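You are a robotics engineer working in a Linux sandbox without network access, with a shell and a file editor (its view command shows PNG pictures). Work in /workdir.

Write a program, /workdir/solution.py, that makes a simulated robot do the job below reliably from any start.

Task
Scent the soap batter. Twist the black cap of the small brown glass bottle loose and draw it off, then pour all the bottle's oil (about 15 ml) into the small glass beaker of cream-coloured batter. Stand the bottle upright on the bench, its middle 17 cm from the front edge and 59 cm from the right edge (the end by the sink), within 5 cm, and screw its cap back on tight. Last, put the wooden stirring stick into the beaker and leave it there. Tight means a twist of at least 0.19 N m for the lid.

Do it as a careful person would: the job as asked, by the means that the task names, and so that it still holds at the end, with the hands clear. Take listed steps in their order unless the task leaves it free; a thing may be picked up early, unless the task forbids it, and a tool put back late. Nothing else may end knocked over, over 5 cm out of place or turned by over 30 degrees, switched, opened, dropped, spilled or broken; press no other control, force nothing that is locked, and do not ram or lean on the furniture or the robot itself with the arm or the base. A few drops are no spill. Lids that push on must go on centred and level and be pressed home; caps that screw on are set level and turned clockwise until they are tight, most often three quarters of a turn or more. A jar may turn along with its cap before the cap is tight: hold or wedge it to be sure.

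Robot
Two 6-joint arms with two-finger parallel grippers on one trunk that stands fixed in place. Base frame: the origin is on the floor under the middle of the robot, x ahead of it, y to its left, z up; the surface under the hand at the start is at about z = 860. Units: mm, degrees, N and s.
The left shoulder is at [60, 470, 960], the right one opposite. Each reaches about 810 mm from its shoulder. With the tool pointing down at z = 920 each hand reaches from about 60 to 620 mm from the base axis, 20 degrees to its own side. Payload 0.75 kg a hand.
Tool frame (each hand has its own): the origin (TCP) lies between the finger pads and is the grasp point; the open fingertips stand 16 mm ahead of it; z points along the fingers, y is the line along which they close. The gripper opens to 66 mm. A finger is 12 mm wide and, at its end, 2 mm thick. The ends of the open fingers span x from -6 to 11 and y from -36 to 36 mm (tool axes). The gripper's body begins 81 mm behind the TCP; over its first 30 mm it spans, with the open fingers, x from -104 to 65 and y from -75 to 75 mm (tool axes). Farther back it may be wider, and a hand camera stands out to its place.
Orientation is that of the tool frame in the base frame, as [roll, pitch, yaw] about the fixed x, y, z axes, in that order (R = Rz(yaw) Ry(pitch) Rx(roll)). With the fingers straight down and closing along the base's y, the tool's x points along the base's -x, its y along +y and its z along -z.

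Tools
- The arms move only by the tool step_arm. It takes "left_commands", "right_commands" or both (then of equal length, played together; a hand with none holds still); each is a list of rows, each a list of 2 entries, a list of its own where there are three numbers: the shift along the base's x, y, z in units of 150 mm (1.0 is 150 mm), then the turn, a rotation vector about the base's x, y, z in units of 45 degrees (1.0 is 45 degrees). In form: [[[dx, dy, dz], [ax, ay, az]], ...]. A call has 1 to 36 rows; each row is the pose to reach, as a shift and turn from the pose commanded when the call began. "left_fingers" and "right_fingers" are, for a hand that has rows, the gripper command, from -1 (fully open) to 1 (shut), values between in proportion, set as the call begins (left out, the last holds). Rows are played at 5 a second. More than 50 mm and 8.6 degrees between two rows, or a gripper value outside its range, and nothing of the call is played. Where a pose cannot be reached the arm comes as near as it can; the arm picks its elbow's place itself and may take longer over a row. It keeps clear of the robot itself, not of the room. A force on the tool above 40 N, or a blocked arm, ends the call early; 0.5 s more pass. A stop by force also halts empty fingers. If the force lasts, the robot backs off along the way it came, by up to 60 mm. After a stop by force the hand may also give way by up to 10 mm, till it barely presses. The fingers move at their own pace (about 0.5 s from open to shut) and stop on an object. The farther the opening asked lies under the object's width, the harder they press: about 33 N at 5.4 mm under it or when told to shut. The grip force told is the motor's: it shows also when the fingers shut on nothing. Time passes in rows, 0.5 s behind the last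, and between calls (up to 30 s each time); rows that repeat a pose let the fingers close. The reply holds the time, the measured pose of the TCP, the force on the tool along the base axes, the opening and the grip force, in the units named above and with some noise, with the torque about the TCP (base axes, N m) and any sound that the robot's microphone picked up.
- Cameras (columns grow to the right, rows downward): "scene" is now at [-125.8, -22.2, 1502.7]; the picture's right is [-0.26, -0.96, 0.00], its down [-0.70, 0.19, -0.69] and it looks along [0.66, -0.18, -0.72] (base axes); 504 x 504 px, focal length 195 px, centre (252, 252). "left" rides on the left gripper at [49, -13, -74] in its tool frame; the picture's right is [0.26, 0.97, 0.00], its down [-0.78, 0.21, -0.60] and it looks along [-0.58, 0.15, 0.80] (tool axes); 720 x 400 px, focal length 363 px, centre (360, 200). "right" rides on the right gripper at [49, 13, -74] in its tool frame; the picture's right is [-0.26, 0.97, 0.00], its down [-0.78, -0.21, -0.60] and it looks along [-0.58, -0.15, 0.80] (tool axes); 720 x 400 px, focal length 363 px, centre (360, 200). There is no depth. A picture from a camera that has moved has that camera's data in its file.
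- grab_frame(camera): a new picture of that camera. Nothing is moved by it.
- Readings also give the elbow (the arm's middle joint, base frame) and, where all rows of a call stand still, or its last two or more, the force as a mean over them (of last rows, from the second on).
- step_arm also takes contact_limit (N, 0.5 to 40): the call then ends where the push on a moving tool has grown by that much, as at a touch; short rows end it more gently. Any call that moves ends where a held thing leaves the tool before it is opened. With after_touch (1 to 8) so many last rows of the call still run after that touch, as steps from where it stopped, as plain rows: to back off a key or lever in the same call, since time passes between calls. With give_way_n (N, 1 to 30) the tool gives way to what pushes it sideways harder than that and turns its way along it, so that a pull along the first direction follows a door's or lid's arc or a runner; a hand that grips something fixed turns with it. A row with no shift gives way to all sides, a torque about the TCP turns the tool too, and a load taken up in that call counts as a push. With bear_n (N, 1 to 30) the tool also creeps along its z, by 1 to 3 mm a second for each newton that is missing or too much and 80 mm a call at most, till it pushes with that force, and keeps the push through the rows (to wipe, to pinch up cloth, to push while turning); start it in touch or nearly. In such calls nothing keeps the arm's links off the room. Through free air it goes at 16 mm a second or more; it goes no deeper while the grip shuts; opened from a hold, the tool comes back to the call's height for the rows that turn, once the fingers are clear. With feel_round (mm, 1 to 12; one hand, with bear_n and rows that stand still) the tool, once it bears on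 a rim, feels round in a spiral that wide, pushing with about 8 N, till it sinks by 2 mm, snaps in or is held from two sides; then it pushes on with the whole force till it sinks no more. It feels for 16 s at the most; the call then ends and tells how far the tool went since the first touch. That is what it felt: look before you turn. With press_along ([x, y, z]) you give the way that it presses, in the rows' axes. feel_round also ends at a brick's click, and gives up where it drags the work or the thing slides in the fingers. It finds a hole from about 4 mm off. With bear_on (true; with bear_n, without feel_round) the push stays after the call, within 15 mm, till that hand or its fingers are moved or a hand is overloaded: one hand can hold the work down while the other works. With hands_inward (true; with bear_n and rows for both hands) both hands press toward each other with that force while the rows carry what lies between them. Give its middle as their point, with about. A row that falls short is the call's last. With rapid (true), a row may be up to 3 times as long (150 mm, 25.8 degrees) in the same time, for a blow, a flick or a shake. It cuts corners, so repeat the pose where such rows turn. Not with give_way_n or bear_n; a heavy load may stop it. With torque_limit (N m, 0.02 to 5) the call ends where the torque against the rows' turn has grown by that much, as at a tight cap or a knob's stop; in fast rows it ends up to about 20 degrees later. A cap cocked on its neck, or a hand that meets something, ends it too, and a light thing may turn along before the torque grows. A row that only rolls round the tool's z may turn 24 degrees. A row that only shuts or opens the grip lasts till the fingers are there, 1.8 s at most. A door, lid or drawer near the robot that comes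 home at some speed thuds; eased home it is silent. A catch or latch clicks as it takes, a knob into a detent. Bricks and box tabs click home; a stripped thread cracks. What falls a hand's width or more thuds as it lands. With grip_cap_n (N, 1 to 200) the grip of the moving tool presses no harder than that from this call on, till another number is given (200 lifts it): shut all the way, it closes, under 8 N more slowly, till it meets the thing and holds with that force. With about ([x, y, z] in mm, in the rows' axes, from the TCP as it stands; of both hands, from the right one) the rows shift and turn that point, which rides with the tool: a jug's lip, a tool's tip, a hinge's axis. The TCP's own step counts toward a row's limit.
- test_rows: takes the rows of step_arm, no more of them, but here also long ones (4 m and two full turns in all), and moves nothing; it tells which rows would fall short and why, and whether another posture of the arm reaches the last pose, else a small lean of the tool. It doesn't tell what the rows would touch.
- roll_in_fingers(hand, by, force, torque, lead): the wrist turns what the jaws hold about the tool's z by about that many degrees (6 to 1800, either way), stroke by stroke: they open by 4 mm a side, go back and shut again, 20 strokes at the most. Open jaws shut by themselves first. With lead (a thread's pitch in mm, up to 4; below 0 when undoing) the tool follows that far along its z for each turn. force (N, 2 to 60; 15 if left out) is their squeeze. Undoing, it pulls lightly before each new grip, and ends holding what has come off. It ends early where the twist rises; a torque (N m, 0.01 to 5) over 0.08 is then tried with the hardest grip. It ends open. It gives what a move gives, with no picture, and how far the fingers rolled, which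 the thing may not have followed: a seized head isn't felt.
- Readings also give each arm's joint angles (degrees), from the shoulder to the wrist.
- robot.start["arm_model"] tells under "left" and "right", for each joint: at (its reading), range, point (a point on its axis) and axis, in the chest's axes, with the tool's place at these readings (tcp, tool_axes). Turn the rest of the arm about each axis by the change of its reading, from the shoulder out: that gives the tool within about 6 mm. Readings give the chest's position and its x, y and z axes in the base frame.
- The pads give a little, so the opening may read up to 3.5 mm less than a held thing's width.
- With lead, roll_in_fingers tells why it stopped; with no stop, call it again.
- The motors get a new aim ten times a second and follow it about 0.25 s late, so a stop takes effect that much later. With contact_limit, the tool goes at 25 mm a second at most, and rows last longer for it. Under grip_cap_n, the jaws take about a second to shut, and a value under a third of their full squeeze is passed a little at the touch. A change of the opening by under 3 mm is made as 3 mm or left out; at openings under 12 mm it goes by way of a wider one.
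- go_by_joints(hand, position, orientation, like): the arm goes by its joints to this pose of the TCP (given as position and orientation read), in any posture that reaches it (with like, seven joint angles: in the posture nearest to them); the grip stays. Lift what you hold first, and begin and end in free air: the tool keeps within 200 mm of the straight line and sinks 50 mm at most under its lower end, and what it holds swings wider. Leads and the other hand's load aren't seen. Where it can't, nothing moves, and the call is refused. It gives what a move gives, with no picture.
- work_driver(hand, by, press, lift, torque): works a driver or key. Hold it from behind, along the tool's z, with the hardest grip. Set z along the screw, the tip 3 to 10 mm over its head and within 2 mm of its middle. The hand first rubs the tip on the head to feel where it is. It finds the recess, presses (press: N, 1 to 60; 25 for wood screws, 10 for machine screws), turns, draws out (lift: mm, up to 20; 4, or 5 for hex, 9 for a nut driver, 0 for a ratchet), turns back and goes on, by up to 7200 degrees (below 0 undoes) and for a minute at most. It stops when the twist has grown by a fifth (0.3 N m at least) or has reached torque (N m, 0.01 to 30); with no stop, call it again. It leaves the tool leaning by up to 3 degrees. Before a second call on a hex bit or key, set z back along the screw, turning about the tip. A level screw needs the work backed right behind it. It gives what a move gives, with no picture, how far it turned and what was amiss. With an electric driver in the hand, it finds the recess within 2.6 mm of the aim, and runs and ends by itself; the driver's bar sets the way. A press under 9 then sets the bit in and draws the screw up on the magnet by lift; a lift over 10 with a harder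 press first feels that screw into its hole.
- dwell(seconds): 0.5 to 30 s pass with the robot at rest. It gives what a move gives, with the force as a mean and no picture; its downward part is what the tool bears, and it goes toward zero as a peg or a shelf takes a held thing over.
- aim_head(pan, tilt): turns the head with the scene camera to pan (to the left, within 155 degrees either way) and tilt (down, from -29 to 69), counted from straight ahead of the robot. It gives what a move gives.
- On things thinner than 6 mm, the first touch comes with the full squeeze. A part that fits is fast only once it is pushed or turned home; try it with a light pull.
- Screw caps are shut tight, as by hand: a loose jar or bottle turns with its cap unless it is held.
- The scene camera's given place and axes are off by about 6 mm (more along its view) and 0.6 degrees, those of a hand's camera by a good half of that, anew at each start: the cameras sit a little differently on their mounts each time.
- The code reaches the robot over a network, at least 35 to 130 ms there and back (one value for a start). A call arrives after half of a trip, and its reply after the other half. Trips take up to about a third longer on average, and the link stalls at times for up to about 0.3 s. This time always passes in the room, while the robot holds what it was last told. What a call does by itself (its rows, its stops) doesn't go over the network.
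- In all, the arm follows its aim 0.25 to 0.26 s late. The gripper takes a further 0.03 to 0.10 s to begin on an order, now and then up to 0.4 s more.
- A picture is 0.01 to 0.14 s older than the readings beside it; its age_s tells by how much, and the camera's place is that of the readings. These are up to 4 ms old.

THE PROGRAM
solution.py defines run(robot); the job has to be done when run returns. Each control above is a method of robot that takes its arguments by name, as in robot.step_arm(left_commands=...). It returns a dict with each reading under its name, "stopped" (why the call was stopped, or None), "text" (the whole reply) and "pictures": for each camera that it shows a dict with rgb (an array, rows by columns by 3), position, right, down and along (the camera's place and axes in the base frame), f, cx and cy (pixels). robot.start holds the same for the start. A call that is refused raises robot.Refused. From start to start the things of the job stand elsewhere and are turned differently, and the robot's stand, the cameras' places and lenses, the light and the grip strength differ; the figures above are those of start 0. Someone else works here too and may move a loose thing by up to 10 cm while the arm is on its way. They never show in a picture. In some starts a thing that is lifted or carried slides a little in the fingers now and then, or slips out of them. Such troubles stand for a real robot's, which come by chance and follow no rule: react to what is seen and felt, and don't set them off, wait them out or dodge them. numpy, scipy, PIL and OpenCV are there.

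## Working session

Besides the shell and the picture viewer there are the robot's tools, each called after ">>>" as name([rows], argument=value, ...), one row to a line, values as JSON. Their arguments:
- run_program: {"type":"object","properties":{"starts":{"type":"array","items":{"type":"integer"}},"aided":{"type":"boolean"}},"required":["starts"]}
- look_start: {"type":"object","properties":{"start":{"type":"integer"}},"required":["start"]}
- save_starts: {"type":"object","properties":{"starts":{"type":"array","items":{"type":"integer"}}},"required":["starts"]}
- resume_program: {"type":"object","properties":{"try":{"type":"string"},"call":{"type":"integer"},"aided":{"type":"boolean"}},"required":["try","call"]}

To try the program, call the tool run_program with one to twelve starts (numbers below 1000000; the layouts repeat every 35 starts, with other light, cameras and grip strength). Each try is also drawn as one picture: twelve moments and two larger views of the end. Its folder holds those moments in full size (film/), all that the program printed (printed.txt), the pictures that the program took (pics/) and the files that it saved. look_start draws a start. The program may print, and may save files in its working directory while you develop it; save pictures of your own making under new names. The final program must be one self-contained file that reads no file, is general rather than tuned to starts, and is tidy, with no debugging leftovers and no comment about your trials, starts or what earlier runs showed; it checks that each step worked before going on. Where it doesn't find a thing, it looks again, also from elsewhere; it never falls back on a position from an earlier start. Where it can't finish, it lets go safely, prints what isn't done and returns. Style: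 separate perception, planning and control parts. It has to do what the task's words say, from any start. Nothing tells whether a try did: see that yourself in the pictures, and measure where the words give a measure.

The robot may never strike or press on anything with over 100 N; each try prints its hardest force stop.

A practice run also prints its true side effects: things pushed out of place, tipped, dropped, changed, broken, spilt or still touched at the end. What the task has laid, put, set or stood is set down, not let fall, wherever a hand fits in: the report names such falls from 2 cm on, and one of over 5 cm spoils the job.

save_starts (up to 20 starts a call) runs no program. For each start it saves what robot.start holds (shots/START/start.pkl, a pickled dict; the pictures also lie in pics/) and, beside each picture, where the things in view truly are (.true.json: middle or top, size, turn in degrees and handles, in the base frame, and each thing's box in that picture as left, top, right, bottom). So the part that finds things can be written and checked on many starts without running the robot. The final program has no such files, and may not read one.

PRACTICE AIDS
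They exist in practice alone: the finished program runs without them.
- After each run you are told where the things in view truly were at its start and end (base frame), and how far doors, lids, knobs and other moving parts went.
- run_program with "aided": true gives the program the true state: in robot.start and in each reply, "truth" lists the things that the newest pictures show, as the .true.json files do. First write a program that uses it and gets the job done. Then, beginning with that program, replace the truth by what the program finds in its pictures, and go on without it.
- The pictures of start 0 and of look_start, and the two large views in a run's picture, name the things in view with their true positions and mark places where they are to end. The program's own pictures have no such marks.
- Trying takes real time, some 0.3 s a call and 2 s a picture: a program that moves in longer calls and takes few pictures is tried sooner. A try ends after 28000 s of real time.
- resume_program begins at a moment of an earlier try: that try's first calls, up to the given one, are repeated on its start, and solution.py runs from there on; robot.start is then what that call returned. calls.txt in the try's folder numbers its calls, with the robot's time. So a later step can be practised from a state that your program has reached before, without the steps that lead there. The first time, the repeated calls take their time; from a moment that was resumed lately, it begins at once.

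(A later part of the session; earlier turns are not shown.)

>>> run_program(starts=[4023,4010,4004,4001,4015,4018,4021,4002])

```text
start 4023: the program ran to its end; ended at 631 s after 293 calls; force stops 0; side effects: none; picture: runs/043_start4023/film.png
truly, at the start (base frame, mm): oil dropper bottle middle [330.0, 90.0, 900.0], turned -60.0 degrees; batter beaker middle [498.0, -53.0, 907.0], turned 130.0 degrees; soap bench top [675.0, 500.0, 860.0], turned -90.0 degrees; stirring stick middle [720.0, -330.0, 959.0], turned -90.0 degrees; lid middle [330.0, 90.0, 934.0], turned -60.0 degrees; kitchen scale tare button middle [524.0, 45.0, 879.0], slid to -0.0 (shut 0.0, open 2.0); soap mould middle [525.0, -200.0, 878.0], turned -90.0 degrees; rubber stamp middle [520.0, -330.0, 899.0], turned -90.0 degrees; fresh calendula soap bar middle [520.0, 325.0, 872.0], turned -96.0 degrees; kitchen scale middle [610.0, 100.0, 869.0], turned -90.0 degrees
truly, at the end (base frame, mm): oil dropper bottle middle [356.0, 38.0, 900.0], turned -52.0 degrees; batter beaker middle [498.0, -53.0, 907.0], turned 130.0 degrees; soap bench top [675.0, 500.0, 860.0], turned -90.0 degrees; stirring stick middle [503.0, -73.0, 952.0], turned -88.0 degrees; rubber stamp middle [520.0, -330.0, 899.0], turned -90.0 degrees; soap mould middle [525.0, -200.0, 878.0], turned -90.0 degrees; lid middle [356.0, 38.0, 935.0], turned -17.0 degrees; fresh calendula soap bar middle [520.0, 325.0, 872.0], turned -96.0 degrees; soap mould middle [630.0, -240.0, 878.0], turned -90.0 degrees; batch card middle [530.0, -470.0, 860.0], turned -87.0 degrees; fresh lavender soap bar middle [525.0, 450.0, 872.0], turned -86.0 degrees; press lever middle [648.0, 380.0, 1174.0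], turned to -0.0 degrees (shut 0.0, open 90.0); press ram middle [660.0, 420.0, 1034.0], slid to -0.0 (shut 0.0, open 38.0); kitchen scale tare button middle [524.0, 45.0, 879.0], slid to -0.0 (shut 0.0, open 2.0); tool pot middle [720.0, -330.0, 905.0], turned -90.0 degrees; fresh juniper soap bar middle [625.0, 260.0, 872.0], turned -5.0 degrees
truly, parts that move: kitchen scale tare button slides from 0 (shut) to 2 (open) mm: -0 at the start, -0 to -0 on the way, -0 at the end; press lever turns from 0 (shut) to 90 (open) degrees: -0 at the start, -0 to -0 on the way, -0 at the end; press ram slides from 0 (shut) to 38 (open) mm: -0 at the start, -0 to -0 on the way, -0 at the end; pink pigment pump slides from 0 (shut) to 13 (open) mm: -0 at the start, -0 to -0 on the way, -0 at the end; stirrer plate stir dial turns from 0 (shut) to 180 (open) degrees: 0 at the start, 0 to 0 on the way, 0 at the end; left hot plate heat dial turns from 210 (shut) to 0 (open) degrees: 210 at the start, 210 to 210 on the way, 210 at the end; right hot plate heat dial turns from 210 (shut) to 0 (open) degrees: 210 at the start, 210 to 210 on the way, 210 at the end
The job is done.

start 4010: the program ran to its end; ended at 557 s after 259 calls; force stops 0; side effects: none; picture: runs/043_start4010/film.png
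truly, at the start (base frame, mm): oil dropper bottle middle [330.0, 90.0, 900.0], turned -60.0 degrees; batter beaker middle [412.0, -75.0, 907.0], turned -143.0 degrees; soap bench top [675.0, 500.0, 860.0], turned -90.0 degrees; stirring stick middle [720.0, -330.0, 959.0], turned -90.0 degrees; lid middle [330.0, 90.0, 934.0], turned -60.0 degrees; kitchen scale tare button middle [524.0, 45.0, 879.0], slid to -0.0 (shut 0.0, open 2.0); soap mould middle [525.0, -200.0, 878.0], turned -90.0 degrees; rubber stamp middle [520.0, -330.0, 899.0], turned -90.0 degrees; kitchen scale middle [610.0, 100.0, 869.0], turned -90.0 degrees; fresh calendula soap bar middle [520.0, 325.0, 872.0], turned -96.0 degrees
truly, at the end (base frame, mm): oil dropper bottle middle [354.0, 44.0, 900.0], turned -49.0 degrees; batter beaker middle [412.0, -75.0, 907.0], turned -143.0 degrees; soap bench top [675.0, 500.0, 860.0], turned -90.0 degrees; stirring stick middle [415.0, -97.0, 952.0], turned -71.0 degrees; rubber stamp middle [520.0, -330.0, 899.0], turned -90.0 degrees; soap mould middle [525.0, -200.0, 878.0], turned -90.0 degrees; lid middle [354.0, 44.0, 935.0], turned -8.0 degrees; fresh calendula soap bar middle [520.0, 325.0, 872.0], turned -96.0 degrees; soap mould middle [630.0, -240.0, 878.0], turned -90.0 degrees; fresh lavender soap bar middle [525.0, 450.0, 872.0], turned -86.0 degrees; batch card middle [530.0, -470.0, 860.0], turned -87.0 degrees; press lever middle [648.0, 380.0, 1174.0], turned to -0.0 degrees (shut 0.0, open 90.0); press ram middle [660.0, 420.0, 1034.0], slid to -0.0 (shut 0.0, open 38.0); kitchen scale tare button middle [524.0, 45.0, 879.0], slid to -0.0 (shut 0.0, open 2.0); tool pot middle [720.0, -330.0, 905.0], turned -90.0 degrees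; fresh juniper soap bar middle [625.0, 260.0, 872.0], turned -5.0 degrees
truly, parts that move: kitchen scale tare button slides from 0 (shut) to 2 (open) mm: -0 at the start, -0 to -0 on the way, -0 at the end; press lever turns from 0 (shut) to 90 (open) degrees: -0 at the start, -0 to -0 on the way, -0 at the end; press ram slides from 0 (shut) to 38 (open) mm: -0 at the start, -0 to -0 on the way, -0 at the end; pink pigment pump slides from 0 (shut) to 13 (open) mm: -0 at the start, -0 to -0 on the way, -0 at the end; left hot plate heat dial turns from 210 (shut) to 0 (open) degrees: 210 at the start, 210 to 210 on the way, 210 at the end; right hot plate heat dial turns from 210 (shut) to 0 (open) degrees: 210 at the start, 210 to 210 on the way, 210 at the end
The job is done.

start 4004: the program ran to its end; ended at 576 s after 252 calls; force stops 0; side effects: none; picture: runs/043_start4004/film.png
truly, at the start (base frame, mm): oil dropper bottle middle [380.0, 190.0, 900.0], turned -60.0 degrees; batter beaker middle [613.0, 46.0, 907.0], turned -16.0 degrees; soap bench top [725.0, 600.0, 860.0], turned -90.0 degrees; stirring stick middle [770.0, -230.0, 959.0], turned -90.0 degrees; lid middle [380.0, 190.0, 934.0], turned -60.0 degrees; batch card middle [580.0, -370.0, 860.0], turned -87.0 degrees; kitchen scale tare button middle [574.0, 145.0, 879.0], slid to -0.0 (shut 0.0, open 2.0); rubber stamp middle [570.0, -230.0, 899.0], turned -90.0 degrees
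truly, at the end (base frame, mm): oil dropper bottle middle [420.0, 126.0, 900.0], turned -78.0 degrees; batter beaker middle [613.0, 46.0, 907.0], turned -16.0 degrees; stirring stick middle [625.0, 27.0, 952.0], turned -61.0 degrees; rubber stamp middle [570.0, -230.0, 899.0], turned -90.0 degrees; lid middle [420.0, 126.0, 935.0], turned -6.0 degrees; batch card middle [580.0, -370.0, 860.0], turned -87.0 degrees; soap mould middle [575.0, -100.0, 878.0], turned -90.0 degrees; fresh calendula soap bar middle [570.0, 425.0, 872.0], turned -96.0 degrees; soap mould middle [680.0, -140.0, 878.0], turned -90.0 degrees; kitchen scale tare button middle [574.0, 145.0, 879.0], slid to -0.0 (shut 0.0, open 2.0); press lever middle [698.0, 480.0, 1174.0], turned to -0.0 degrees (shut 0.0, open 90.0); fresh lavender soap bar middle [575.0, 550.0, 872.0], turned -86.0 degrees
truly, parts that move: kitchen scale tare button slides from 0 (shut) to 2 (open) mm: -0 at the start, -0 to -0 on the way, -0 at the end; pink pigment pump slides from 0 (shut) to 13 (open) mm: -0 at the start, -0 to -0 on the way, -0 at the end; press lever turns from 0 (shut) to 90 (open) degrees: -0 at the start, -0 to -0 on the way, -0 at the end; left hot plate heat dial turns from 210 (shut) to 0 (open) degrees: 210 at the start, 210 to 210 on the way, 210 at the end; press ram slides from 0 (shut) to 38 (open) mm: -0 at the start, -0 to -0 on the way, -0 at the end; stirrer plate heat dial turns from 270 (shut) to 0 (open) degrees: 270 at the start, 270 to 270 on the way, 270 at the end; stirrer plate stir dial turns from 0 (shut) to 180 (open) degrees: 0 at the start, 0 to 0 on the way, 0 at the end; right hot plate heat dial turns from 210 (shut) to 0 (open) degrees: 210 at the start, 210 to 210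 on the way, 210 at the end
The job is done.

start 4001: the program ran to its end; ended at 552 s after 248 calls; force stops 0; side effects: none; picture: runs/043_start4001/film.png
truly, at the start (base frame, mm): oil dropper bottle middle [330.0, 140.0, 900.0], turned -60.0 degrees; batter beaker middle [425.0, -36.0, 907.0], turned -48.0 degrees; soap bench top [675.0, 550.0, 860.0], turned -90.0 degrees; stirring stick middle [720.0, -280.0, 959.0], turned -90.0 degrees; lid middle [330.0, 140.0, 934.0], turned -60.0 degrees; kitchen scale tare button middle [524.0, 95.0, 879.0], slid to -0.0 (shut 0.0, open 2.0); soap mould middle [525.0, -150.0, 878.0], turned -90.0 degrees; rubber stamp middle [520.0, -280.0, 899.0], turned -90.0 degrees; fresh calendula soap bar middle [520.0, 375.0, 872.0], turned -96.0 degrees; kitchen scale middle [610.0, 150.0, 869.0], turned -90.0 degrees; press lever middle [648.0, 430.0, 1174.0], turned to -0.0 degrees (shut 0.0, open 90.0); fresh juniper soap bar middle [625.0, 310.0, 872.0], turned -5.0 degrees
truly, at the end (base frame, mm): oil dropper bottle middle [370.0, 79.0, 900.0], turned -48.0 degrees; batter beaker middle [425.0, -36.0, 907.0], turned -48.0 degrees; soap bench top [675.0, 550.0, 860.0], turned -90.0 degrees; stirring stick middle [430.0, -58.0, 952.0], turned -81.0 degrees; rubber stamp middle [520.0, -280.0, 899.0], turned -90.0 degrees; soap mould middle [525.0, -150.0, 878.0], turned -90.0 degrees; batch card middle [530.0, -420.0, 860.0], turned -87.0 degrees; lid middle [370.0, 79.0, 935.0], turned 19.0 degrees; fresh calendula soap bar middle [520.0, 375.0, 872.0], turned -96.0 degrees; soap mould middle [630.0, -190.0, 878.0], turned -90.0 degrees; press lever middle [648.0, 430.0, 1174.0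], turned to -0.0 degrees (shut 0.0, open 90.0); fresh lavender soap bar middle [525.0, 500.0, 872.0], turned -86.0 degrees; press ram middle [660.0, 470.0, 1034.0], slid to -0.0 (shut 0.0, open 38.0); tool pot middle [720.0, -280.0, 905.0], turned -90.0 degrees; fresh juniper soap bar middle [625.0, 310.0, 872.0], turned -5.0 degrees; kitchen scale tare button middle [524.0, 95.0, 879.0], slid to -0.0 (shut 0.0, open 2.0)
truly, parts that move: kitchen scale tare button slides from 0 (shut) to 2 (open) mm: -0 at the start, -0 to -0 on the way, -0 at the end; press lever turns from 0 (shut) to 90 (open) degrees: -0 at the start, -0 to -0 on the way, -0 at the end; pink pigment pump slides from 0 (shut) to 13 (open) mm: -0 at the start, -0 to -0 on the way, -0 at the end; press ram slides from 0 (shut) to 38 (open) mm: -0 at the start, -0 to -0 on the way, -0 at the end; stirrer plate heat dial turns from 270 (shut) to 0 (open) degrees: 270 at the start, 270 to 270 on the way, 270 at the end; stirrer plate stir dial turns from 0 (shut) to 180 (open) degrees: 0 at the start, 0 to 0 on the way, 0 at the end; left hot plate heat dial turns from 210 (shut) to 0 (open) degrees: 210 at the start, 210 to 210 on the way, 210 at the end; right hot plate heat dial turns from 210 (shut) to 0 (open) degrees: 210 at the start, 210 to 210 on the way, 210 at the end
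The job is done.

start 4015: the program ran to its end; ended at 528 s after 232 calls; force stops 0; side effects: none; picture: runs/043_start4015/film.png
truly, at the start (base frame, mm): oil dropper bottle middle [330.0, 140.0, 900.0], turned -60.0 degrees; batter beaker middle [414.0, -30.0, 907.0], turned -165.0 degrees; soap bench top [675.0, 550.0, 860.0], turned -90.0 degrees; stirring stick middle [720.0, -280.0, 959.0], turned -90.0 degrees; lid middle [330.0, 140.0, 934.0], turned -60.0 degrees; kitchen scale tare button middle [524.0, 95.0, 879.0], slid to -0.0 (shut 0.0, open 2.0); soap mould middle [525.0, -150.0, 878.0], turned -90.0 degrees; rubber stamp middle [520.0, -280.0, 899.0], turned -90.0 degrees
truly, at the end (base frame, mm): oil dropper bottle middle [371.0, 74.0, 900.0], turned -64.0 degrees; batter beaker middle [414.0, -30.0, 907.0], turned -165.0 degrees; soap bench top [675.0, 550.0, 860.0], turned -90.0 degrees; stirring stick middle [417.0, -50.0, 952.0], turned -94.0 degrees; rubber stamp middle [520.0, -280.0, 899.0], turned -90.0 degrees; soap mould middle [525.0, -150.0, 878.0], turned -90.0 degrees; batch card middle [530.0, -420.0, 860.0], turned -87.0 degrees; lid middle [371.0, 74.0, 935.0], turned 9.0 degrees; fresh calendula soap bar middle [520.0, 375.0, 872.0], turned -96.0 degrees; soap mould middle [630.0, -190.0, 878.0], turned -90.0 degrees; press lever middle [648.0, 430.0, 1174.0], turned to -0.0 degrees (shut 0.0, open 90.0); fresh lavender soap bar middle [525.0, 500.0, 872.0], turned -86.0 degrees; press ram middle [660.0, 470.0, 1034.0], slid to -0.0 (shut 0.0, open 38.0); tool pot middle [720.0, -280.0, 905.0], turned -90.0 degrees; fresh juniper soap bar middle [625.0, 310.0, 872.0], turned -5.0 degrees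; kitchen scale tare button middle [524.0, 95.0, 879.0], slid to -0.0 (shut 0.0, open 2.0)
truly, parts that move: kitchen scale tare button slides from 0 (shut) to 2 (open) mm: -0 at the start, -0 to -0 on the way, -0 at the end; pink pigment pump slides from 0 (shut) to 13 (open) mm: -0 at the start, -0 to -0 on the way, -0 at the end; press ram slides from 0 (shut) to 38 (open) mm: -0 at the start, -0 to -0 on the way, -0 at the end; stirrer plate stir dial turns from 0 (shut) to 180 (open) degrees: 0 at the start, 0 to 0 on the way, 0 at the end; left hot plate heat dial turns from 210 (shut) to 0 (open) degrees: 210 at the start, 210 to 210 on the way, 210 at the end; right hot plate heat dial turns from 210 (shut) to 0 (open) degrees: 210 at the start, 210 to 210 on the way, 210 at the end; press lever turns from 0 (shut) to 90 (open) degrees: -0 at the start, -0 to -0 on the way, -0 at the end
The job is done.

start 4018: the program ran to its end; ended at 520 s after 225 calls; force stops 0; side effects: none; picture: runs/043_start4018/film.png
truly, at the start (base frame, mm): oil dropper bottle middle [330.0, 190.0, 900.0], turned -60.0 degrees; batter beaker middle [485.0, 19.0, 907.0], turned 78.0 degrees; soap bench top [675.0, 600.0, 860.0], turned -90.0 degrees; stirring stick middle [720.0, -230.0, 959.0], turned -90.0 degrees; lid middle [330.0, 190.0, 934.0], turned -60.0 degrees; kitchen scale tare button middle [524.0, 145.0, 879.0], slid to -0.0 (shut 0.0, open 2.0); batch card middle [530.0, -370.0, 860.0], turned -87.0 degrees; rubber stamp middle [520.0, -230.0, 899.0], turned -90.0 degrees; fresh calendula soap bar middle [520.0, 425.0, 872.0], turned -96.0 degrees; kitchen scale middle [610.0, 200.0, 869.0], turned -90.0 degrees; press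 lever middle [648.0, 480.0, 1174.0], turned to -0.0 degrees (shut 0.0, open 90.0)
truly, at the end (base frame, mm): oil dropper bottle middle [370.0, 125.0, 900.0], turned -75.0 degrees; batter beaker middle [485.0, 19.0, 907.0], turned 78.0 degrees; stirring stick middle [487.0, -1.0, 952.0], turned -78.0 degrees; rubber stamp middle [520.0, -230.0, 899.0], turned -90.0 degrees; lid middle [370.0, 125.0, 935.0], turned 21.0 degrees; batch card middle [530.0, -370.0, 860.0], turned -87.0 degrees; soap mould middle [525.0, -100.0, 878.0], turned -90.0 degrees; fresh calendula soap bar middle [520.0, 425.0, 872.0], turned -96.0 degrees; soap mould middle [630.0, -140.0, 878.0], turned -90.0 degrees; press lever middle [648.0, 480.0, 1174.0], turned to -0.0 degrees (shut 0.0, open 90.0); kitchen scale tare button middle [524.0, 145.0, 879.0], slid to -0.0 (shut 0.0, open 2.0); fresh lavender soap bar middle [525.0, 550.0, 872.0], turned -86.0 degrees; press ram middle [660.0, 520.0, 1034.0], slid to -0.0 (shut 0.0, open 38.0); fresh juniper soap bar middle [625.0, 360.0, 872.0], turned -5.0 degrees; tool pot middle [720.0, -230.0, 905.0], turned -90.0 degrees; kitchen scale middle [610.0, 200.0, 869.0], turned -90.0 degrees
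truly, parts that move: kitchen scale tare button slides from 0 (shut) to 2 (open) mm: -0 at the start, -0 to -0 on the way, -0 at the end; press lever turns from 0 (shut) to 90 (open) degrees: -0 at the start, -0 to -0 on the way, -0 at the end; pink pigment pump slides from 0 (shut) to 13 (open) mm: -0 at the start, -0 to -0 on the way, -0 at the end; stirrer plate heat dial turns from 270 (shut) to 0 (open) degrees: 270 at the start, 270 to 270 on the way, 270 at the end; stirrer plate stir dial turns from 0 (shut) to 180 (open) degrees: 0 at the start, 0 to 0 on the way, 0 at the end; left hot plate heat dial turns from 210 (shut) to 0 (open) degrees: 210 at the start, 210 to 210 on the way, 210 at the end; right hot plate heat dial turns from 210 (shut) to 0 (open) degrees: 210 at the start, 210 to 210 on the way, 210 at the end; press ram slides from 0 (shut) to 38 (open) mm: -0 at the start, -0 to -0 on the way, -0 at the end
The job is done.

start 4021: the program ran to its end; ended at 535 s after 236 calls; force stops 0; side effects: none; picture: runs/043_start4021/film.png
truly, at the start (base frame, mm): oil dropper bottle middle [330.0, 140.0, 900.0], turned -60.0 degrees; batter beaker middle [433.0, -94.0, 907.0], turned 75.0 degrees; soap bench top [675.0, 550.0, 860.0], turned -90.0 degrees; stirring stick middle [720.0, -280.0, 959.0], turned -90.0 degrees; lid middle [330.0, 140.0, 934.0], turned -60.0 degrees; soap mould middle [525.0, -150.0, 878.0], turned -90.0 degrees; kitchen scale tare button middle [524.0, 95.0, 879.0], slid to -0.0 (shut 0.0, open 2.0); rubber stamp middle [520.0, -280.0, 899.0], turned -90.0 degrees
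truly, at the end (base frame, mm): oil dropper bottle middle [373.0, 78.0, 900.0], turned -47.0 degrees; batter beaker middle [433.0, -94.0, 907.0], turned 75.0 degrees; soap bench top [675.0, 550.0, 860.0], turned -90.0 degrees; stirring stick middle [433.0, -114.0, 952.0], turned -73.0 degrees; rubber stamp middle [520.0, -280.0, 899.0], turned -90.0 degrees; soap mould middle [525.0, -150.0, 878.0], turned -90.0 degrees; batch card middle [530.0, -420.0, 860.0], turned -87.0 degrees; lid middle [373.0, 78.0, 935.0], turned -3.0 degrees; fresh calendula soap bar middle [520.0, 375.0, 872.0], turned -96.0 degrees; soap mould middle [630.0, -190.0, 878.0], turned -90.0 degrees; press lever middle [648.0, 430.0, 1174.0], turned to -0.0 degrees (shut 0.0, open 90.0); fresh lavender soap bar middle [525.0, 500.0, 872.0], turned -86.0 degrees; press ram middle [660.0, 470.0, 1034.0], slid to -0.0 (shut 0.0, open 38.0); tool pot middle [720.0, -280.0, 905.0], turned -90.0 degrees; fresh juniper soap bar middle [625.0, 310.0, 872.0], turned -5.0 degrees; kitchen scale tare button middle [524.0, 95.0, 879.0], slid to -0.0 (shut 0.0, open 2.0)
truly, parts that move: kitchen scale tare button slides from 0 (shut) to 2 (open) mm: -0 at the start, -0 to -0 on the way, -0 at the end; pink pigment pump slides from 0 (shut) to 13 (open) mm: -0 at the start, -0 to -0 on the way, -0 at the end; press lever turns from 0 (shut) to 90 (open) degrees: -0 at the start, -0 to -0 on the way, -0 at the end; press ram slides from 0 (shut) to 38 (open) mm: -0 at the start, -0 to -0 on the way, -0 at the end; stirrer plate stir dial turns from 0 (shut) to 180 (open) degrees: 0 at the start, 0 to 0 on the way, 0 at the end; left hot plate heat dial turns from 210 (shut) to 0 (open) degrees: 210 at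 the start, 210 to 210 on the way, 210 at the end; right hot plate heat dial turns from 210 (shut) to 0 (open) degrees: 210 at the start, 210 to 210 on the way, 210 at the end
The job is done.

start 4002: the program ran to its end; ended at 542 s after 235 calls; force stops 0; side effects: none; picture: runs/043_start4002/film.png
truly, at the start (base frame, mm): oil dropper bottle middle [330.0, 190.0, 900.0], turned -60.0 degrees; batter beaker middle [405.0, -28.0, 907.0], turned -19.0 degrees; soap bench top [675.0, 600.0, 860.0], turned -90.0 degrees; stirring stick middle [720.0, -230.0, 959.0], turned -90.0 degrees; lid middle [330.0, 190.0, 934.0], turned -60.0 degrees; kitchen scale tare button middle [524.0, 145.0, 879.0], slid to -0.0 (shut 0.0, open 2.0); batch card middle [530.0, -370.0, 860.0], turned -87.0 degrees; rubber stamp middle [520.0, -230.0, 899.0], turned -90.0 degrees; soap mould middle [525.0, -100.0, 878.0], turned -90.0 degrees
truly, at the end (base frame, mm): oil dropper bottle middle [371.0, 124.0, 900.0], turned -75.0 degrees; batter beaker middle [405.0, -28.0, 907.0], turned -19.0 degrees; stirring stick middle [411.0, -49.0, 952.0], turned -80.0 degrees; rubber stamp middle [520.0, -230.0, 899.0], turned -90.0 degrees; lid middle [371.0, 124.0, 935.0], turned 18.0 degrees; batch card middle [530.0, -370.0, 860.0], turned -87.0 degrees; soap mould middle [525.0, -100.0, 878.0], turned -90.0 degrees; fresh calendula soap bar middle [520.0, 425.0, 872.0], turned -96.0 degrees; soap mould middle [630.0, -140.0, 878.0], turned -90.0 degrees; press lever middle [648.0, 480.0, 1174.0], turned to -0.0 degrees (shut 0.0, open 90.0); kitchen scale tare button middle [524.0, 145.0, 879.0], slid to -0.0 (shut 0.0, open 2.0); fresh lavender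 soap bar middle [525.0, 550.0, 872.0], turned -86.0 degrees; press ram middle [660.0, 520.0, 1034.0], slid to -0.0 (shut 0.0, open 38.0); tool pot middle [720.0, -230.0, 905.0], turned -90.0 degrees; fresh juniper soap bar middle [625.0, 360.0, 872.0], turned -5.0 degrees; kitchen scale middle [610.0, 200.0, 869.0], turned -90.0 degrees
truly, parts that move: kitchen scale tare button slides from 0 (shut) to 2 (open) mm: -0 at the start, -0 to -0 on the way, -0 at the end; pink pigment pump slides from 0 (shut) to 13 (open) mm: -0 at the start, -0 to -0 on the way, -0 at the end; press lever turns from 0 (shut) to 90 (open) degrees: -0 at the start, -0 to -0 on the way, -0 at the end; press ram slides from 0 (shut) to 38 (open) mm: -0 at the start, -0 to -0 on the way, -0 at the end; left hot plate heat dial turns from 210 (shut) to 0 (open) degrees: 210 at the start, 210 to 210 on the way, 210 at the end; right hot plate heat dial turns from 210 (shut) to 0 (open) degrees: 210 at the start, 210 to 210 on the way, 210 at the end
The job is done.
```

>>> run_program(starts=[51101,62207,73313,84419,95525,106631,217737,928843])

```text
start 51101: the program ran to its end; ended at 520 s after 229 calls; force stops 0; side effects: none; picture: runs/044_start51101/film.png
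truly, at the start (base frame, mm): oil dropper bottle middle [330.0, 140.0, 900.0], turned -60.0 degrees; batter beaker middle [574.0, 3.0, 907.0], turned 174.0 degrees; soap bench top [675.0, 550.0, 860.0], turned -90.0 degrees; stirring stick middle [720.0, -280.0, 959.0], turned -90.0 degrees; lid middle [330.0, 140.0, 934.0], turned -60.0 degrees; soap mould middle [525.0, -150.0, 878.0], turned -90.0 degrees; kitchen scale tare button middle [524.0, 95.0, 879.0], slid to -0.0 (shut 0.0, open 2.0); rubber stamp middle [520.0, -280.0, 899.0], turned -90.0 degrees
truly, at the end (base frame, mm): oil dropper bottle middle [374.0, 76.0, 900.0], turned -60.0 degrees; batter beaker middle [574.0, 3.0, 907.0], turned 174.0 degrees; soap bench top [675.0, 550.0, 860.0], turned -90.0 degrees; stirring stick middle [578.0, -17.0, 952.0], turned -82.0 degrees; rubber stamp middle [520.0, -280.0, 899.0], turned -90.0 degrees; soap mould middle [525.0, -150.0, 878.0], turned -90.0 degrees; batch card middle [530.0, -420.0, 860.0], turned -87.0 degrees; fresh calendula soap bar middle [520.0, 375.0, 872.0], turned -96.0 degrees; lid middle [374.0, 76.0, 935.0], turned 17.0 degrees; soap mould middle [630.0, -190.0, 878.0], turned -90.0 degrees; press lever middle [648.0, 430.0, 1174.0], turned to -0.0 degrees (shut 0.0, open 90.0); fresh lavender soap bar middle [525.0, 500.0, 872.0], turned -86.0 degrees; press ram middle [660.0, 470.0, 1034.0], slid to -0.0 (shut 0.0, open 38.0); tool pot middle [720.0, -280.0, 905.0], turned -90.0 degrees; fresh juniper soap bar middle [625.0, 310.0, 872.0], turned -5.0 degrees; kitchen scale tare button middle [524.0, 95.0, 879.0], slid to -0.0 (shut 0.0, open 2.0)
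truly, parts that move: kitchen scale tare button slides from 0 (shut) to 2 (open) mm: -0 at the start, -0 to -0 on the way, -0 at the end; pink pigment pump slides from 0 (shut) to 13 (open) mm: -0 at the start, -0 to -0 on the way, -0 at the end; press ram slides from 0 (shut) to 38 (open) mm: -0 at the start, -0 to -0 on the way, -0 at the end; stirrer plate stir dial turns from 0 (shut) to 180 (open) degrees: 0 at the start, 0 to 0 on the way, 0 at the end; left hot plate heat dial turns from 210 (shut) to 0 (open) degrees: 210 at the start, 210 to 210 on the way, 210 at the end; right hot plate heat dial turns from 210 (shut) to 0 (open) degrees: 210 at the start, 210 to 210 on the way, 210 at the end; stirrer plate heat dial turns from 270 (shut) to 0 (open) degrees: 270 at the start, 270 to 270 on the way, 270 at the end; press lever turns from 0 (shut) to 90 (open) degrees: -0 at the start, -0 to -0 on the way, -0 at the end
The job is done.

start 62207: the program ran to its end; ended at 520 s after 235 calls; force stops 0; side effects: none; picture: runs/044_start62207/film.png
truly, at the start (base frame, mm): oil dropper bottle middle [330.0, 190.0, 900.0], turned -60.0 degrees; batter beaker middle [405.0, -28.0, 907.0], turned -19.0 degrees; soap bench top [675.0, 600.0, 860.0], turned -90.0 degrees; stirring stick middle [720.0, -230.0, 959.0], turned -90.0 degrees; lid middle [330.0, 190.0, 934.0], turned -60.0 degrees; batch card middle [530.0, -370.0, 860.0], turned -87.0 degrees; kitchen scale tare button middle [524.0, 145.0, 879.0], slid to -0.0 (shut 0.0, open 2.0); rubber stamp middle [520.0, -230.0, 899.0], turned -90.0 degrees
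truly, at the end (base frame, mm): oil dropper bottle middle [374.0, 122.0, 900.0], turned -75.0 degrees; batter beaker middle [405.0, -28.0, 907.0], turned -19.0 degrees; stirring stick middle [409.0, -49.0, 952.0], turned -82.0 degrees; rubber stamp middle [520.0, -230.0, 899.0], turned -90.0 degrees; lid middle [374.0, 122.0, 935.0], turned 21.0 degrees; batch card middle [530.0, -370.0, 860.0], turned -87.0 degrees; soap mould middle [525.0, -100.0, 878.0], turned -90.0 degrees; fresh calendula soap bar middle [520.0, 425.0, 872.0], turned -96.0 degrees; soap mould middle [630.0, -140.0, 878.0], turned -90.0 degrees; press lever middle [648.0, 480.0, 1174.0], turned to -0.0 degrees (shut 0.0, open 90.0); kitchen scale tare button middle [524.0, 145.0, 879.0], slid to -0.0 (shut 0.0, open 2.0); fresh lavender soap bar middle [525.0, 550.0, 872.0], turned -86.0 degrees; press ram middle [660.0, 520.0, 1034.0], slid to -0.0 (shut 0.0, open 38.0); tool pot middle [720.0, -230.0, 905.0], turned -90.0 degrees; fresh juniper soap bar middle [625.0, 360.0, 872.0], turned -5.0 degrees; kitchen scale middle [610.0, 200.0, 869.0], turned -90.0 degrees
truly, parts that move: kitchen scale tare button slides from 0 (shut) to 2 (open) mm: -0 at the start, -0 to -0 on the way, -0 at the end; pink pigment pump slides from 0 (shut) to 13 (open) mm: -0 at the start, -0 to -0 on the way, -0 at the end; press lever turns from 0 (shut) to 90 (open) degrees: -0 at the start, -0 to -0 on the way, -0 at the end; press ram slides from 0 (shut) to 38 (open) mm: -0 at the start, -0 to -0 on the way, -0 at the end; left hot plate heat dial turns from 210 (shut) to 0 (open) degrees: 210 at the start, 210 to 210 on the way, 210 at the end; right hot plate heat dial turns from 210 (shut) to 0 (open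) degrees: 210 at the start, 210 to 210 on the way, 210 at the end
The job is done.

start 73313: the program ran to its end; ended at 544 s after 246 calls; force stops 0; side effects: none; picture: runs/044_start73313/film.png
truly, at the start (base frame, mm): oil dropper bottle middle [330.0, 140.0, 900.0], turned -60.0 degrees; batter beaker middle [500.0, -13.0, 907.0], turned 93.0 degrees; soap bench top [675.0, 550.0, 860.0], turned -90.0 degrees; stirring stick middle [720.0, -280.0, 959.0], turned -90.0 degrees; lid middle [330.0, 140.0, 934.0], turned -60.0 degrees; kitchen scale tare button middle [524.0, 95.0, 879.0], slid to -0.0 (shut 0.0, open 2.0); soap mould middle [525.0, -150.0, 878.0], turned -90.0 degrees; rubber stamp middle [520.0, -280.0, 899.0], turned -90.0 degrees
truly, at the end (base frame, mm): oil dropper bottle middle [368.0, 76.0, 900.0], turned -59.0 degrees; batter beaker middle [500.0, -13.0, 907.0], turned 93.0 degrees; soap bench top [675.0, 550.0, 860.0], turned -90.0 degrees; stirring stick middle [501.0, -34.0, 951.0], turned -63.0 degrees; rubber stamp middle [520.0, -280.0, 899.0], turned -90.0 degrees; soap mould middle [525.0, -150.0, 878.0], turned -90.0 degrees; batch card middle [530.0, -420.0, 860.0], turned -87.0 degrees; lid middle [368.0, 76.0, 935.0], turned 38.0 degrees; fresh calendula soap bar middle [520.0, 375.0, 872.0], turned -96.0 degrees; soap mould middle [630.0, -190.0, 878.0], turned -90.0 degrees; press lever middle [648.0, 430.0, 1174.0], turned to -0.0 degrees (shut 0.0, open 90.0); fresh lavender soap bar middle [525.0, 500.0, 872.0], turned -86.0 degrees; press ram middle [660.0, 470.0, 1034.0], slid to -0.0 (shut 0.0, open 38.0); tool pot middle [720.0, -280.0, 905.0], turned -90.0 degrees; fresh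 juniper soap bar middle [625.0, 310.0, 872.0], turned -5.0 degrees; kitchen scale tare button middle [524.0, 95.0, 879.0], slid to -0.0 (shut 0.0, open 2.0)
truly, parts that move: kitchen scale tare button slides from 0 (shut) to 2 (open) mm: -0 at the start, -0 to -0 on the way, -0 at the end; pink pigment pump slides from 0 (shut) to 13 (open) mm: -0 at the start, -0 to -0 on the way, -0 at the end; press lever turns from 0 (shut) to 90 (open) degrees: -0 at the start, -0 to -0 on the way, -0 at the end; press ram slides from 0 (shut) to 38 (open) mm: -0 at the start, -0 to -0 on the way, -0 at the end; stirrer plate stir dial turns from 0 (shut) to 180 (open) degrees: 0 at the start, 0 to 0 on the way, 0 at the end; left hot plate heat dial turns from 210 (shut) to 0 (open) degrees: 210 at the start, 210 to 210 on the way, 210 at the end; right hot plate heat dial turns from 210 (shut) to 0 (open) degrees: 210 at the start, 210 to 210 on the way, 210 at the end
The job is done.

start 84419: the program ran to its end; ended at 516 s after 225 calls; force stops 0; side effects: none; picture: runs/044_start84419/film.png
truly, at the start (base frame, mm): oil dropper bottle middle [330.0, 140.0, 900.0], turned -60.0 degrees; batter beaker middle [542.0, 1.0, 907.0], turned 140.0 degrees; soap bench top [675.0, 550.0, 860.0], turned -90.0 degrees; stirring stick middle [720.0, -280.0, 959.0], turned -90.0 degrees; lid middle [330.0, 140.0, 934.0], turned -60.0 degrees; soap mould middle [525.0, -150.0, 878.0], turned -90.0 degrees; kitchen scale tare button middle [524.0, 95.0, 879.0], slid to -0.0 (shut 0.0, open 2.0); rubber stamp middle [520.0, -280.0, 899.0], turned -90.0 degrees
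truly, at the end (base frame, mm): oil dropper bottle middle [373.0, 72.0, 900.0], turned -60.0 degrees; batter beaker middle [542.0, 1.0, 907.0], turned 140.0 degrees; soap bench top [675.0, 550.0, 860.0], turned -90.0 degrees; stirring stick middle [549.0, -18.0, 952.0], turned -79.0 degrees; rubber stamp middle [520.0, -280.0, 899.0], turned -90.0 degrees; soap mould middle [525.0, -150.0, 878.0], turned -90.0 degrees; batch card middle [530.0, -420.0, 860.0], turned -87.0 degrees; fresh calendula soap bar middle [520.0, 375.0, 872.0], turned -96.0 degrees; lid middle [373.0, 72.0, 935.0], turned 36.0 degrees; soap mould middle [630.0, -190.0, 878.0], turned -90.0 degrees; press lever middle [648.0, 430.0, 1174.0], turned to -0.0 degrees (shut 0.0, open 90.0); fresh lavender soap bar middle [525.0, 500.0, 872.0], turned -86.0 degrees; press ram middle [660.0, 470.0, 1034.0], slid to -0.0 (shut 0.0, open 38.0); tool pot middle [720.0, -280.0, 905.0], turned -90.0 degrees; fresh juniper soap bar middle [625.0, 310.0, 872.0], turned -5.0 degrees; kitchen scale tare button middle [524.0, 95.0, 879.0], slid to -0.0 (shut 0.0, open 2.0)
truly, parts that move: kitchen scale tare button slides from 0 (shut) to 2 (open) mm: -0 at the start, -0 to -0 on the way, -0 at the end; pink pigment pump slides from 0 (shut) to 13 (open) mm: -0 at the start, -0 to -0 on the way, -0 at the end; press lever turns from 0 (shut) to 90 (open) degrees: -0 at the start, -0 to -0 on the way, -0 at the end; press ram slides from 0 (shut) to 38 (open) mm: -0 at the start, -0 to -0 on the way, -0 at the end; stirrer plate stir dial turns from 0 (shut) to 180 (open) degrees: 0 at the start, 0 to 0 on the way, 0 at the end; left hot plate heat dial turns from 210 (shut) to 0 (open) degrees: 210 at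 the start, 210 to 210 on the way, 210 at the end; right hot plate heat dial turns from 210 (shut) to 0 (open) degrees: 210 at the start, 210 to 210 on the way, 210 at the end
The job is done.

start 95525: the program ran to its end; ended at 533 s after 231 calls; force stops 0; side effects: none; picture: runs/044_start95525/film.png
truly, at the start (base frame, mm): oil dropper bottle middle [330.0, 140.0, 900.0], turned -60.0 degrees; batter beaker middle [557.0, 2.0, 907.0], turned 4.0 degrees; soap bench top [675.0, 550.0, 860.0], turned -90.0 degrees; stirring stick middle [720.0, -280.0, 959.0], turned -90.0 degrees; lid middle [330.0, 140.0, 934.0], turned -60.0 degrees; kitchen scale tare button middle [524.0, 95.0, 879.0], slid to -0.0 (shut 0.0, open 2.0); soap mould middle [525.0, -150.0, 878.0], turned -90.0 degrees; rubber stamp middle [520.0, -280.0, 899.0], turned -90.0 degrees
truly, at the end (base frame, mm): oil dropper bottle middle [368.0, 71.0, 900.0], turned -46.0 degrees; batter beaker middle [557.0, 2.0, 907.0], turned 4.0 degrees; soap bench top [675.0, 550.0, 860.0], turned -90.0 degrees; stirring stick middle [562.0, -19.0, 952.0], turned -71.0 degrees; rubber stamp middle [520.0, -280.0, 899.0], turned -90.0 degrees; soap mould middle [525.0, -150.0, 878.0], turned -90.0 degrees; batch card middle [530.0, -420.0, 860.0], turned -87.0 degrees; fresh calendula soap bar middle [520.0, 375.0, 872.0], turned -96.0 degrees; lid middle [368.0, 71.0, 935.0], turned 29.0 degrees; soap mould middle [630.0, -190.0, 878.0], turned -90.0 degrees; press lever middle [648.0, 430.0, 1174.0], turned to -0.0 degrees (shut 0.0, open 90.0); fresh lavender soap bar middle [525.0, 500.0, 872.0], turned -86.0 degrees; press ram middle [660.0, 470.0, 1034.0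], slid to -0.0 (shut 0.0, open 38.0); tool pot middle [720.0, -280.0, 905.0], turned -90.0 degrees; fresh juniper soap bar middle [625.0, 310.0, 872.0], turned -5.0 degrees; kitchen scale tare button middle [524.0, 95.0, 879.0], slid to -0.0 (shut 0.0, open 2.0)
truly, parts that move: kitchen scale tare button slides from 0 (shut) to 2 (open) mm: -0 at the start, -0 to -0 on the way, -0 at the end; pink pigment pump slides from 0 (shut) to 13 (open) mm: -0 at the start, -0 to -0 on the way, -0 at the end; press lever turns from 0 (shut) to 90 (open) degrees: -0 at the start, -0 to -0 on the way, -0 at the end; press ram slides from 0 (shut) to 38 (open) mm: -0 at the start, -0 to -0 on the way, -0 at the end; stirrer plate stir dial turns from 0 (shut) to 180 (open) degrees: 0 at the start, 0 to 0 on the way, 0 at the end; left hot plate heat dial turns from 210 (shut) to 0 (open) degrees: 210 at the start, 210 to 210 on the way, 210 at the end; right hot plate heat dial turns from 210 (shut) to 0 (open) degrees: 210 at the start, 210 to 210 on the way, 210 at the end
The job is done.

start 106631: the program ran to its end; ended at 515 s after 227 calls; force stops 0; side effects: none; picture: runs/044_start106631/film.png
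truly, at the start (base frame, mm): oil dropper bottle middle [330.0, 140.0, 900.0], turned -60.0 degrees; batter beaker middle [530.0, -12.0, 907.0], turned -119.0 degrees; soap bench top [675.0, 550.0, 860.0], turned -90.0 degrees; stirring stick middle [720.0, -280.0, 959.0], turned -90.0 degrees; lid middle [330.0, 140.0, 934.0], turned -60.0 degrees; soap mould middle [525.0, -150.0, 878.0], turned -90.0 degrees; kitchen scale tare button middle [524.0, 95.0, 879.0], slid to -0.0 (shut 0.0, open 2.0); rubber stamp middle [520.0, -280.0, 899.0], turned -90.0 degrees
truly, at the end (base frame, mm): oil dropper bottle middle [370.0, 72.0, 900.0], turned -59.0 degrees; batter beaker middle [530.0, -12.0, 907.0], turned -119.0 degrees; soap bench top [675.0, 550.0, 860.0], turned -90.0 degrees; stirring stick middle [531.0, -35.0, 952.0], turned -74.0 degrees; rubber stamp middle [520.0, -280.0, 899.0], turned -90.0 degrees; soap mould middle [525.0, -150.0, 878.0], turned -90.0 degrees; batch card middle [530.0, -420.0, 860.0], turned -87.0 degrees; fresh calendula soap bar middle [520.0, 375.0, 872.0], turned -96.0 degrees; lid middle [370.0, 72.0, 935.0], turned 18.0 degrees; soap mould middle [630.0, -190.0, 878.0], turned -90.0 degrees; press lever middle [648.0, 430.0, 1174.0], turned to -0.0 degrees (shut 0.0, open 90.0); fresh lavender soap bar middle [525.0, 500.0, 872.0], turned -86.0 degrees; press ram middle [660.0, 470.0, 1034.0], slid to -0.0 (shut 0.0, open 38.0); tool pot middle [720.0, -280.0, 905.0], turned -90.0 degrees; fresh juniper soap bar middle [625.0, 310.0, 872.0], turned -5.0 degrees; kitchen scale tare button middle [524.0, 95.0, 879.0], slid to -0.0 (shut 0.0, open 2.0)
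truly, parts that move: kitchen scale tare button slides from 0 (shut) to 2 (open) mm: -0 at the start, -0 to -0 on the way, -0 at the end; pink pigment pump slides from 0 (shut) to 13 (open) mm: -0 at the start, -0 to -0 on the way, -0 at the end; press lever turns from 0 (shut) to 90 (open) degrees: -0 at the start, -0 to -0 on the way, -0 at the end; press ram slides from 0 (shut) to 38 (open) mm: -0 at the start, -0 to -0 on the way, -0 at the end; stirrer plate stir dial turns from 0 (shut) to 180 (open) degrees: 0 at the start, 0 to 0 on the way, 0 at the end; left hot plate heat dial turns from 210 (shut) to 0 (open) degrees: 210 at the start, 210 to 210 on the way, 210 at the end; right hot plate heat dial turns from 210 (shut) to 0 (open) degrees: 210 at the start, 210 to 210 on the way, 210 at the end
The job is done.

start 217737: the program ran to its end; ended at 532 s after 237 calls; force stops 0; side effects: none; picture: runs/044_start217737/film.png
truly, at the start (base frame, mm): oil dropper bottle middle [330.0, 140.0, 900.0], turned -60.0 degrees; batter beaker middle [530.0, -3.0, 907.0], turned -15.0 degrees; soap bench top [675.0, 550.0, 860.0], turned -90.0 degrees; stirring stick middle [720.0, -280.0, 959.0], turned -90.0 degrees; lid middle [330.0, 140.0, 934.0], turned -60.0 degrees; soap mould middle [525.0, -150.0, 878.0], turned -90.0 degrees; kitchen scale tare button middle [524.0, 95.0, 879.0], slid to -0.0 (shut 0.0, open 2.0); rubber stamp middle [520.0, -280.0, 899.0], turned -90.0 degrees
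truly, at the end (base frame, mm): oil dropper bottle middle [371.0, 77.0, 900.0], turned -51.0 degrees; batter beaker middle [530.0, -3.0, 907.0], turned -15.0 degrees; soap bench top [675.0, 550.0, 860.0], turned -90.0 degrees; stirring stick middle [536.0, -24.0, 952.0], turned -84.0 degrees; rubber stamp middle [520.0, -280.0, 899.0], turned -90.0 degrees; soap mould middle [525.0, -150.0, 878.0], turned -90.0 degrees; batch card middle [530.0, -420.0, 860.0], turned -87.0 degrees; lid middle [371.0, 77.0, 935.0], turned 18.0 degrees; fresh calendula soap bar middle [520.0, 375.0, 872.0], turned -96.0 degrees; soap mould middle [630.0, -190.0, 878.0], turned -90.0 degrees; press lever middle [648.0, 430.0, 1174.0], turned to -0.0 degrees (shut 0.0, open 90.0); fresh lavender soap bar middle [525.0, 500.0, 872.0], turned -86.0 degrees; press ram middle [660.0, 470.0, 1034.0], slid to -0.0 (shut 0.0, open 38.0); tool pot middle [720.0, -280.0, 905.0], turned -90.0 degrees; fresh juniper soap bar middle [625.0, 310.0, 872.0], turned -5.0 degrees; kitchen scale tare button middle [524.0, 95.0, 879.0], slid to -0.0 (shut 0.0, open 2.0)
truly, parts that move: kitchen scale tare button slides from 0 (shut) to 2 (open) mm: -0 at the start, -0 to -0 on the way, -0 at the end; pink pigment pump slides from 0 (shut) to 13 (open) mm: -0 at the start, -0 to -0 on the way, -0 at the end; press ram slides from 0 (shut) to 38 (open) mm: -0 at the start, -0 to -0 on the way, -0 at the end; stirrer plate stir dial turns from 0 (shut) to 180 (open) degrees: 0 at the start, 0 to 0 on the way, 0 at the end; left hot plate heat dial turns from 210 (shut) to 0 (open) degrees: 210 at the start, 210 to 210 on the way, 210 at the end; right hot plate heat dial turns from 210 (shut) to 0 (open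) degrees: 210 at the start, 210 to 210 on the way, 210 at the end; press lever turns from 0 (shut) to 90 (open) degrees: -0 at the start, -0 to -0 on the way, -0 at the end
The job is done.

start 928843: the program ran to its end; ended at 537 s after 247 calls; force stops 0; side effects: none; picture: runs/044_start928843/film.png
truly, at the start (base frame, mm): oil dropper bottle middle [330.0, 140.0, 900.0], turned -60.0 degrees; batter beaker middle [570.0, 0.0, 907.0], turned -96.0 degrees; soap bench top [675.0, 550.0, 860.0], turned -90.0 degrees; stirring stick middle [720.0, -280.0, 959.0], turned -90.0 degrees; lid middle [330.0, 140.0, 934.0], turned -60.0 degrees; batch card middle [530.0, -420.0, 860.0], turned -87.0 degrees; kitchen scale tare button middle [524.0, 95.0, 879.0], slid to -0.0 (shut 0.0, open 2.0); rubber stamp middle [520.0, -280.0, 899.0], turned -90.0 degrees
truly, at the end (base frame, mm): oil dropper bottle middle [371.0, 72.0, 900.0], turned -60.0 degrees; batter beaker middle [570.0, 0.0, 907.0], turned -96.0 degrees; soap bench top [675.0, 550.0, 860.0], turned -90.0 degrees; stirring stick middle [577.0, -22.0, 953.0], turned -82.0 degrees; rubber stamp middle [520.0, -280.0, 899.0], turned -90.0 degrees; soap mould middle [525.0, -150.0, 878.0], turned -90.0 degrees; batch card middle [530.0, -420.0, 860.0], turned -87.0 degrees; fresh calendula soap bar middle [520.0, 375.0, 872.0], turned -96.0 degrees; lid middle [371.0, 72.0, 935.0], turned 3.0 degrees; soap mould middle [630.0, -190.0, 878.0], turned -90.0 degrees; press lever middle [648.0, 430.0, 1174.0], turned to -0.0 degrees (shut 0.0, open 90.0); fresh lavender soap bar middle [525.0, 500.0, 872.0], turned -86.0 degrees; press ram middle [660.0, 470.0, 1034.0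], slid to -0.0 (shut 0.0, open 38.0); tool pot middle [720.0, -280.0, 905.0], turned -90.0 degrees; fresh juniper soap bar middle [625.0, 310.0, 872.0], turned -5.0 degrees; kitchen scale tare button middle [524.0, 95.0, 879.0], slid to -0.0 (shut 0.0, open 2.0)
truly, parts that move: kitchen scale tare button slides from 0 (shut) to 2 (open) mm: -0 at the start, -0 to -0 on the way, -0 at the end; pink pigment pump slides from 0 (shut) to 13 (open) mm: -0 at the start, -0 to -0 on the way, -0 at the end; press lever turns from 0 (shut) to 90 (open) degrees: -0 at the start, -0 to -0 on the way, -0 at the end; press ram slides from 0 (shut) to 38 (open) mm: -0 at the start, -0 to -0 on the way, -0 at the end; stirrer plate stir dial turns from 0 (shut) to 180 (open) degrees: 0 at the start, 0 to 0 on the way, 0 at the end; left hot plate heat dial turns from 210 (shut) to 0 (open) degrees: 210 at the start, 210 to 210 on the way, 210 at the end; right hot plate heat dial turns from 210 (shut) to 0 (open) degrees: 210 at the start, 210 to 210 on the way, 210 at the end
The job is done.
```

```bash
cd /workdir && cmp solution.py old/solution_v3_clean.py && python3 - <<'E'
import cv2,numpy as np,glob,os,json
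tiles=[]
for d in sorted(glob.glob('runs/043_*')+glob.glob('runs/044_*')):
    assert open(d+'/solution.py').read()==open('solution.py').read()
    fs=sorted(glob.glob(d+'/pics/*.png')); side=[f[-9:-4].strip('_') for f in fs]
    n=len(fs); L=[f for f in fs if 'left' in f]; R=[f for f in fs if 'right' in f]
    def cut(f,x0,x1,y0,y1):
        im=cv2.imread(f)[y0:y1,x0:x1]; return cv2.resize((255*(im/255)**.75).astype(np.uint8),(190,190),interpolation=cv2.INTER_AREA)
    t=np.hstack([cut(R[13],230,490,0,260),cut(R[16],230,490,0,260),cut(L[-3],270,450,0,180),cut(L[-1],270,450,0,180)])
    cv2.putText(t,d.split('start')[1],(3,14),0,.5,(0,0,255),1); tiles.append(t)
cv2.imwrite('v/a.png',np.vstack([np.hstack(tiles[i:i+2]) for i in range(0,16,2)]))
ends={4023:(356,38,675,500),4010:(354,44,675,500),4004:(420,126,725,600),4001:(370,79,675,550),4015:(371,74,675,550),4018:(370,125,675,600),4021:(373,78,675,550),4002:(371,124,675,600),
51101:(374,76,675,550),62207:(374,122,675,600),73313:(368,76,675,550),84419:(373,72,675,550),95525:(368,71,675,550),106631:(370,72,675,550),217737:(371,77,675,550),928843:(371,72,675,550)}
print({k:round(float(np.hypot(x-(bx-305),y-(by-480)))) for k,(x,y,bx,by) in ends.items()})
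E
```

```text
{4023: 23, 4010: 29, 4004: 6, 4001: 9, 4015: 4, 4018: 5, 4021: 9, 4002: 4, 51101: 7, 62207: 4, 73313: 6, 84419: 4, 95525: 2, 106631: 2, 217737: 7, 928843: 2}
```

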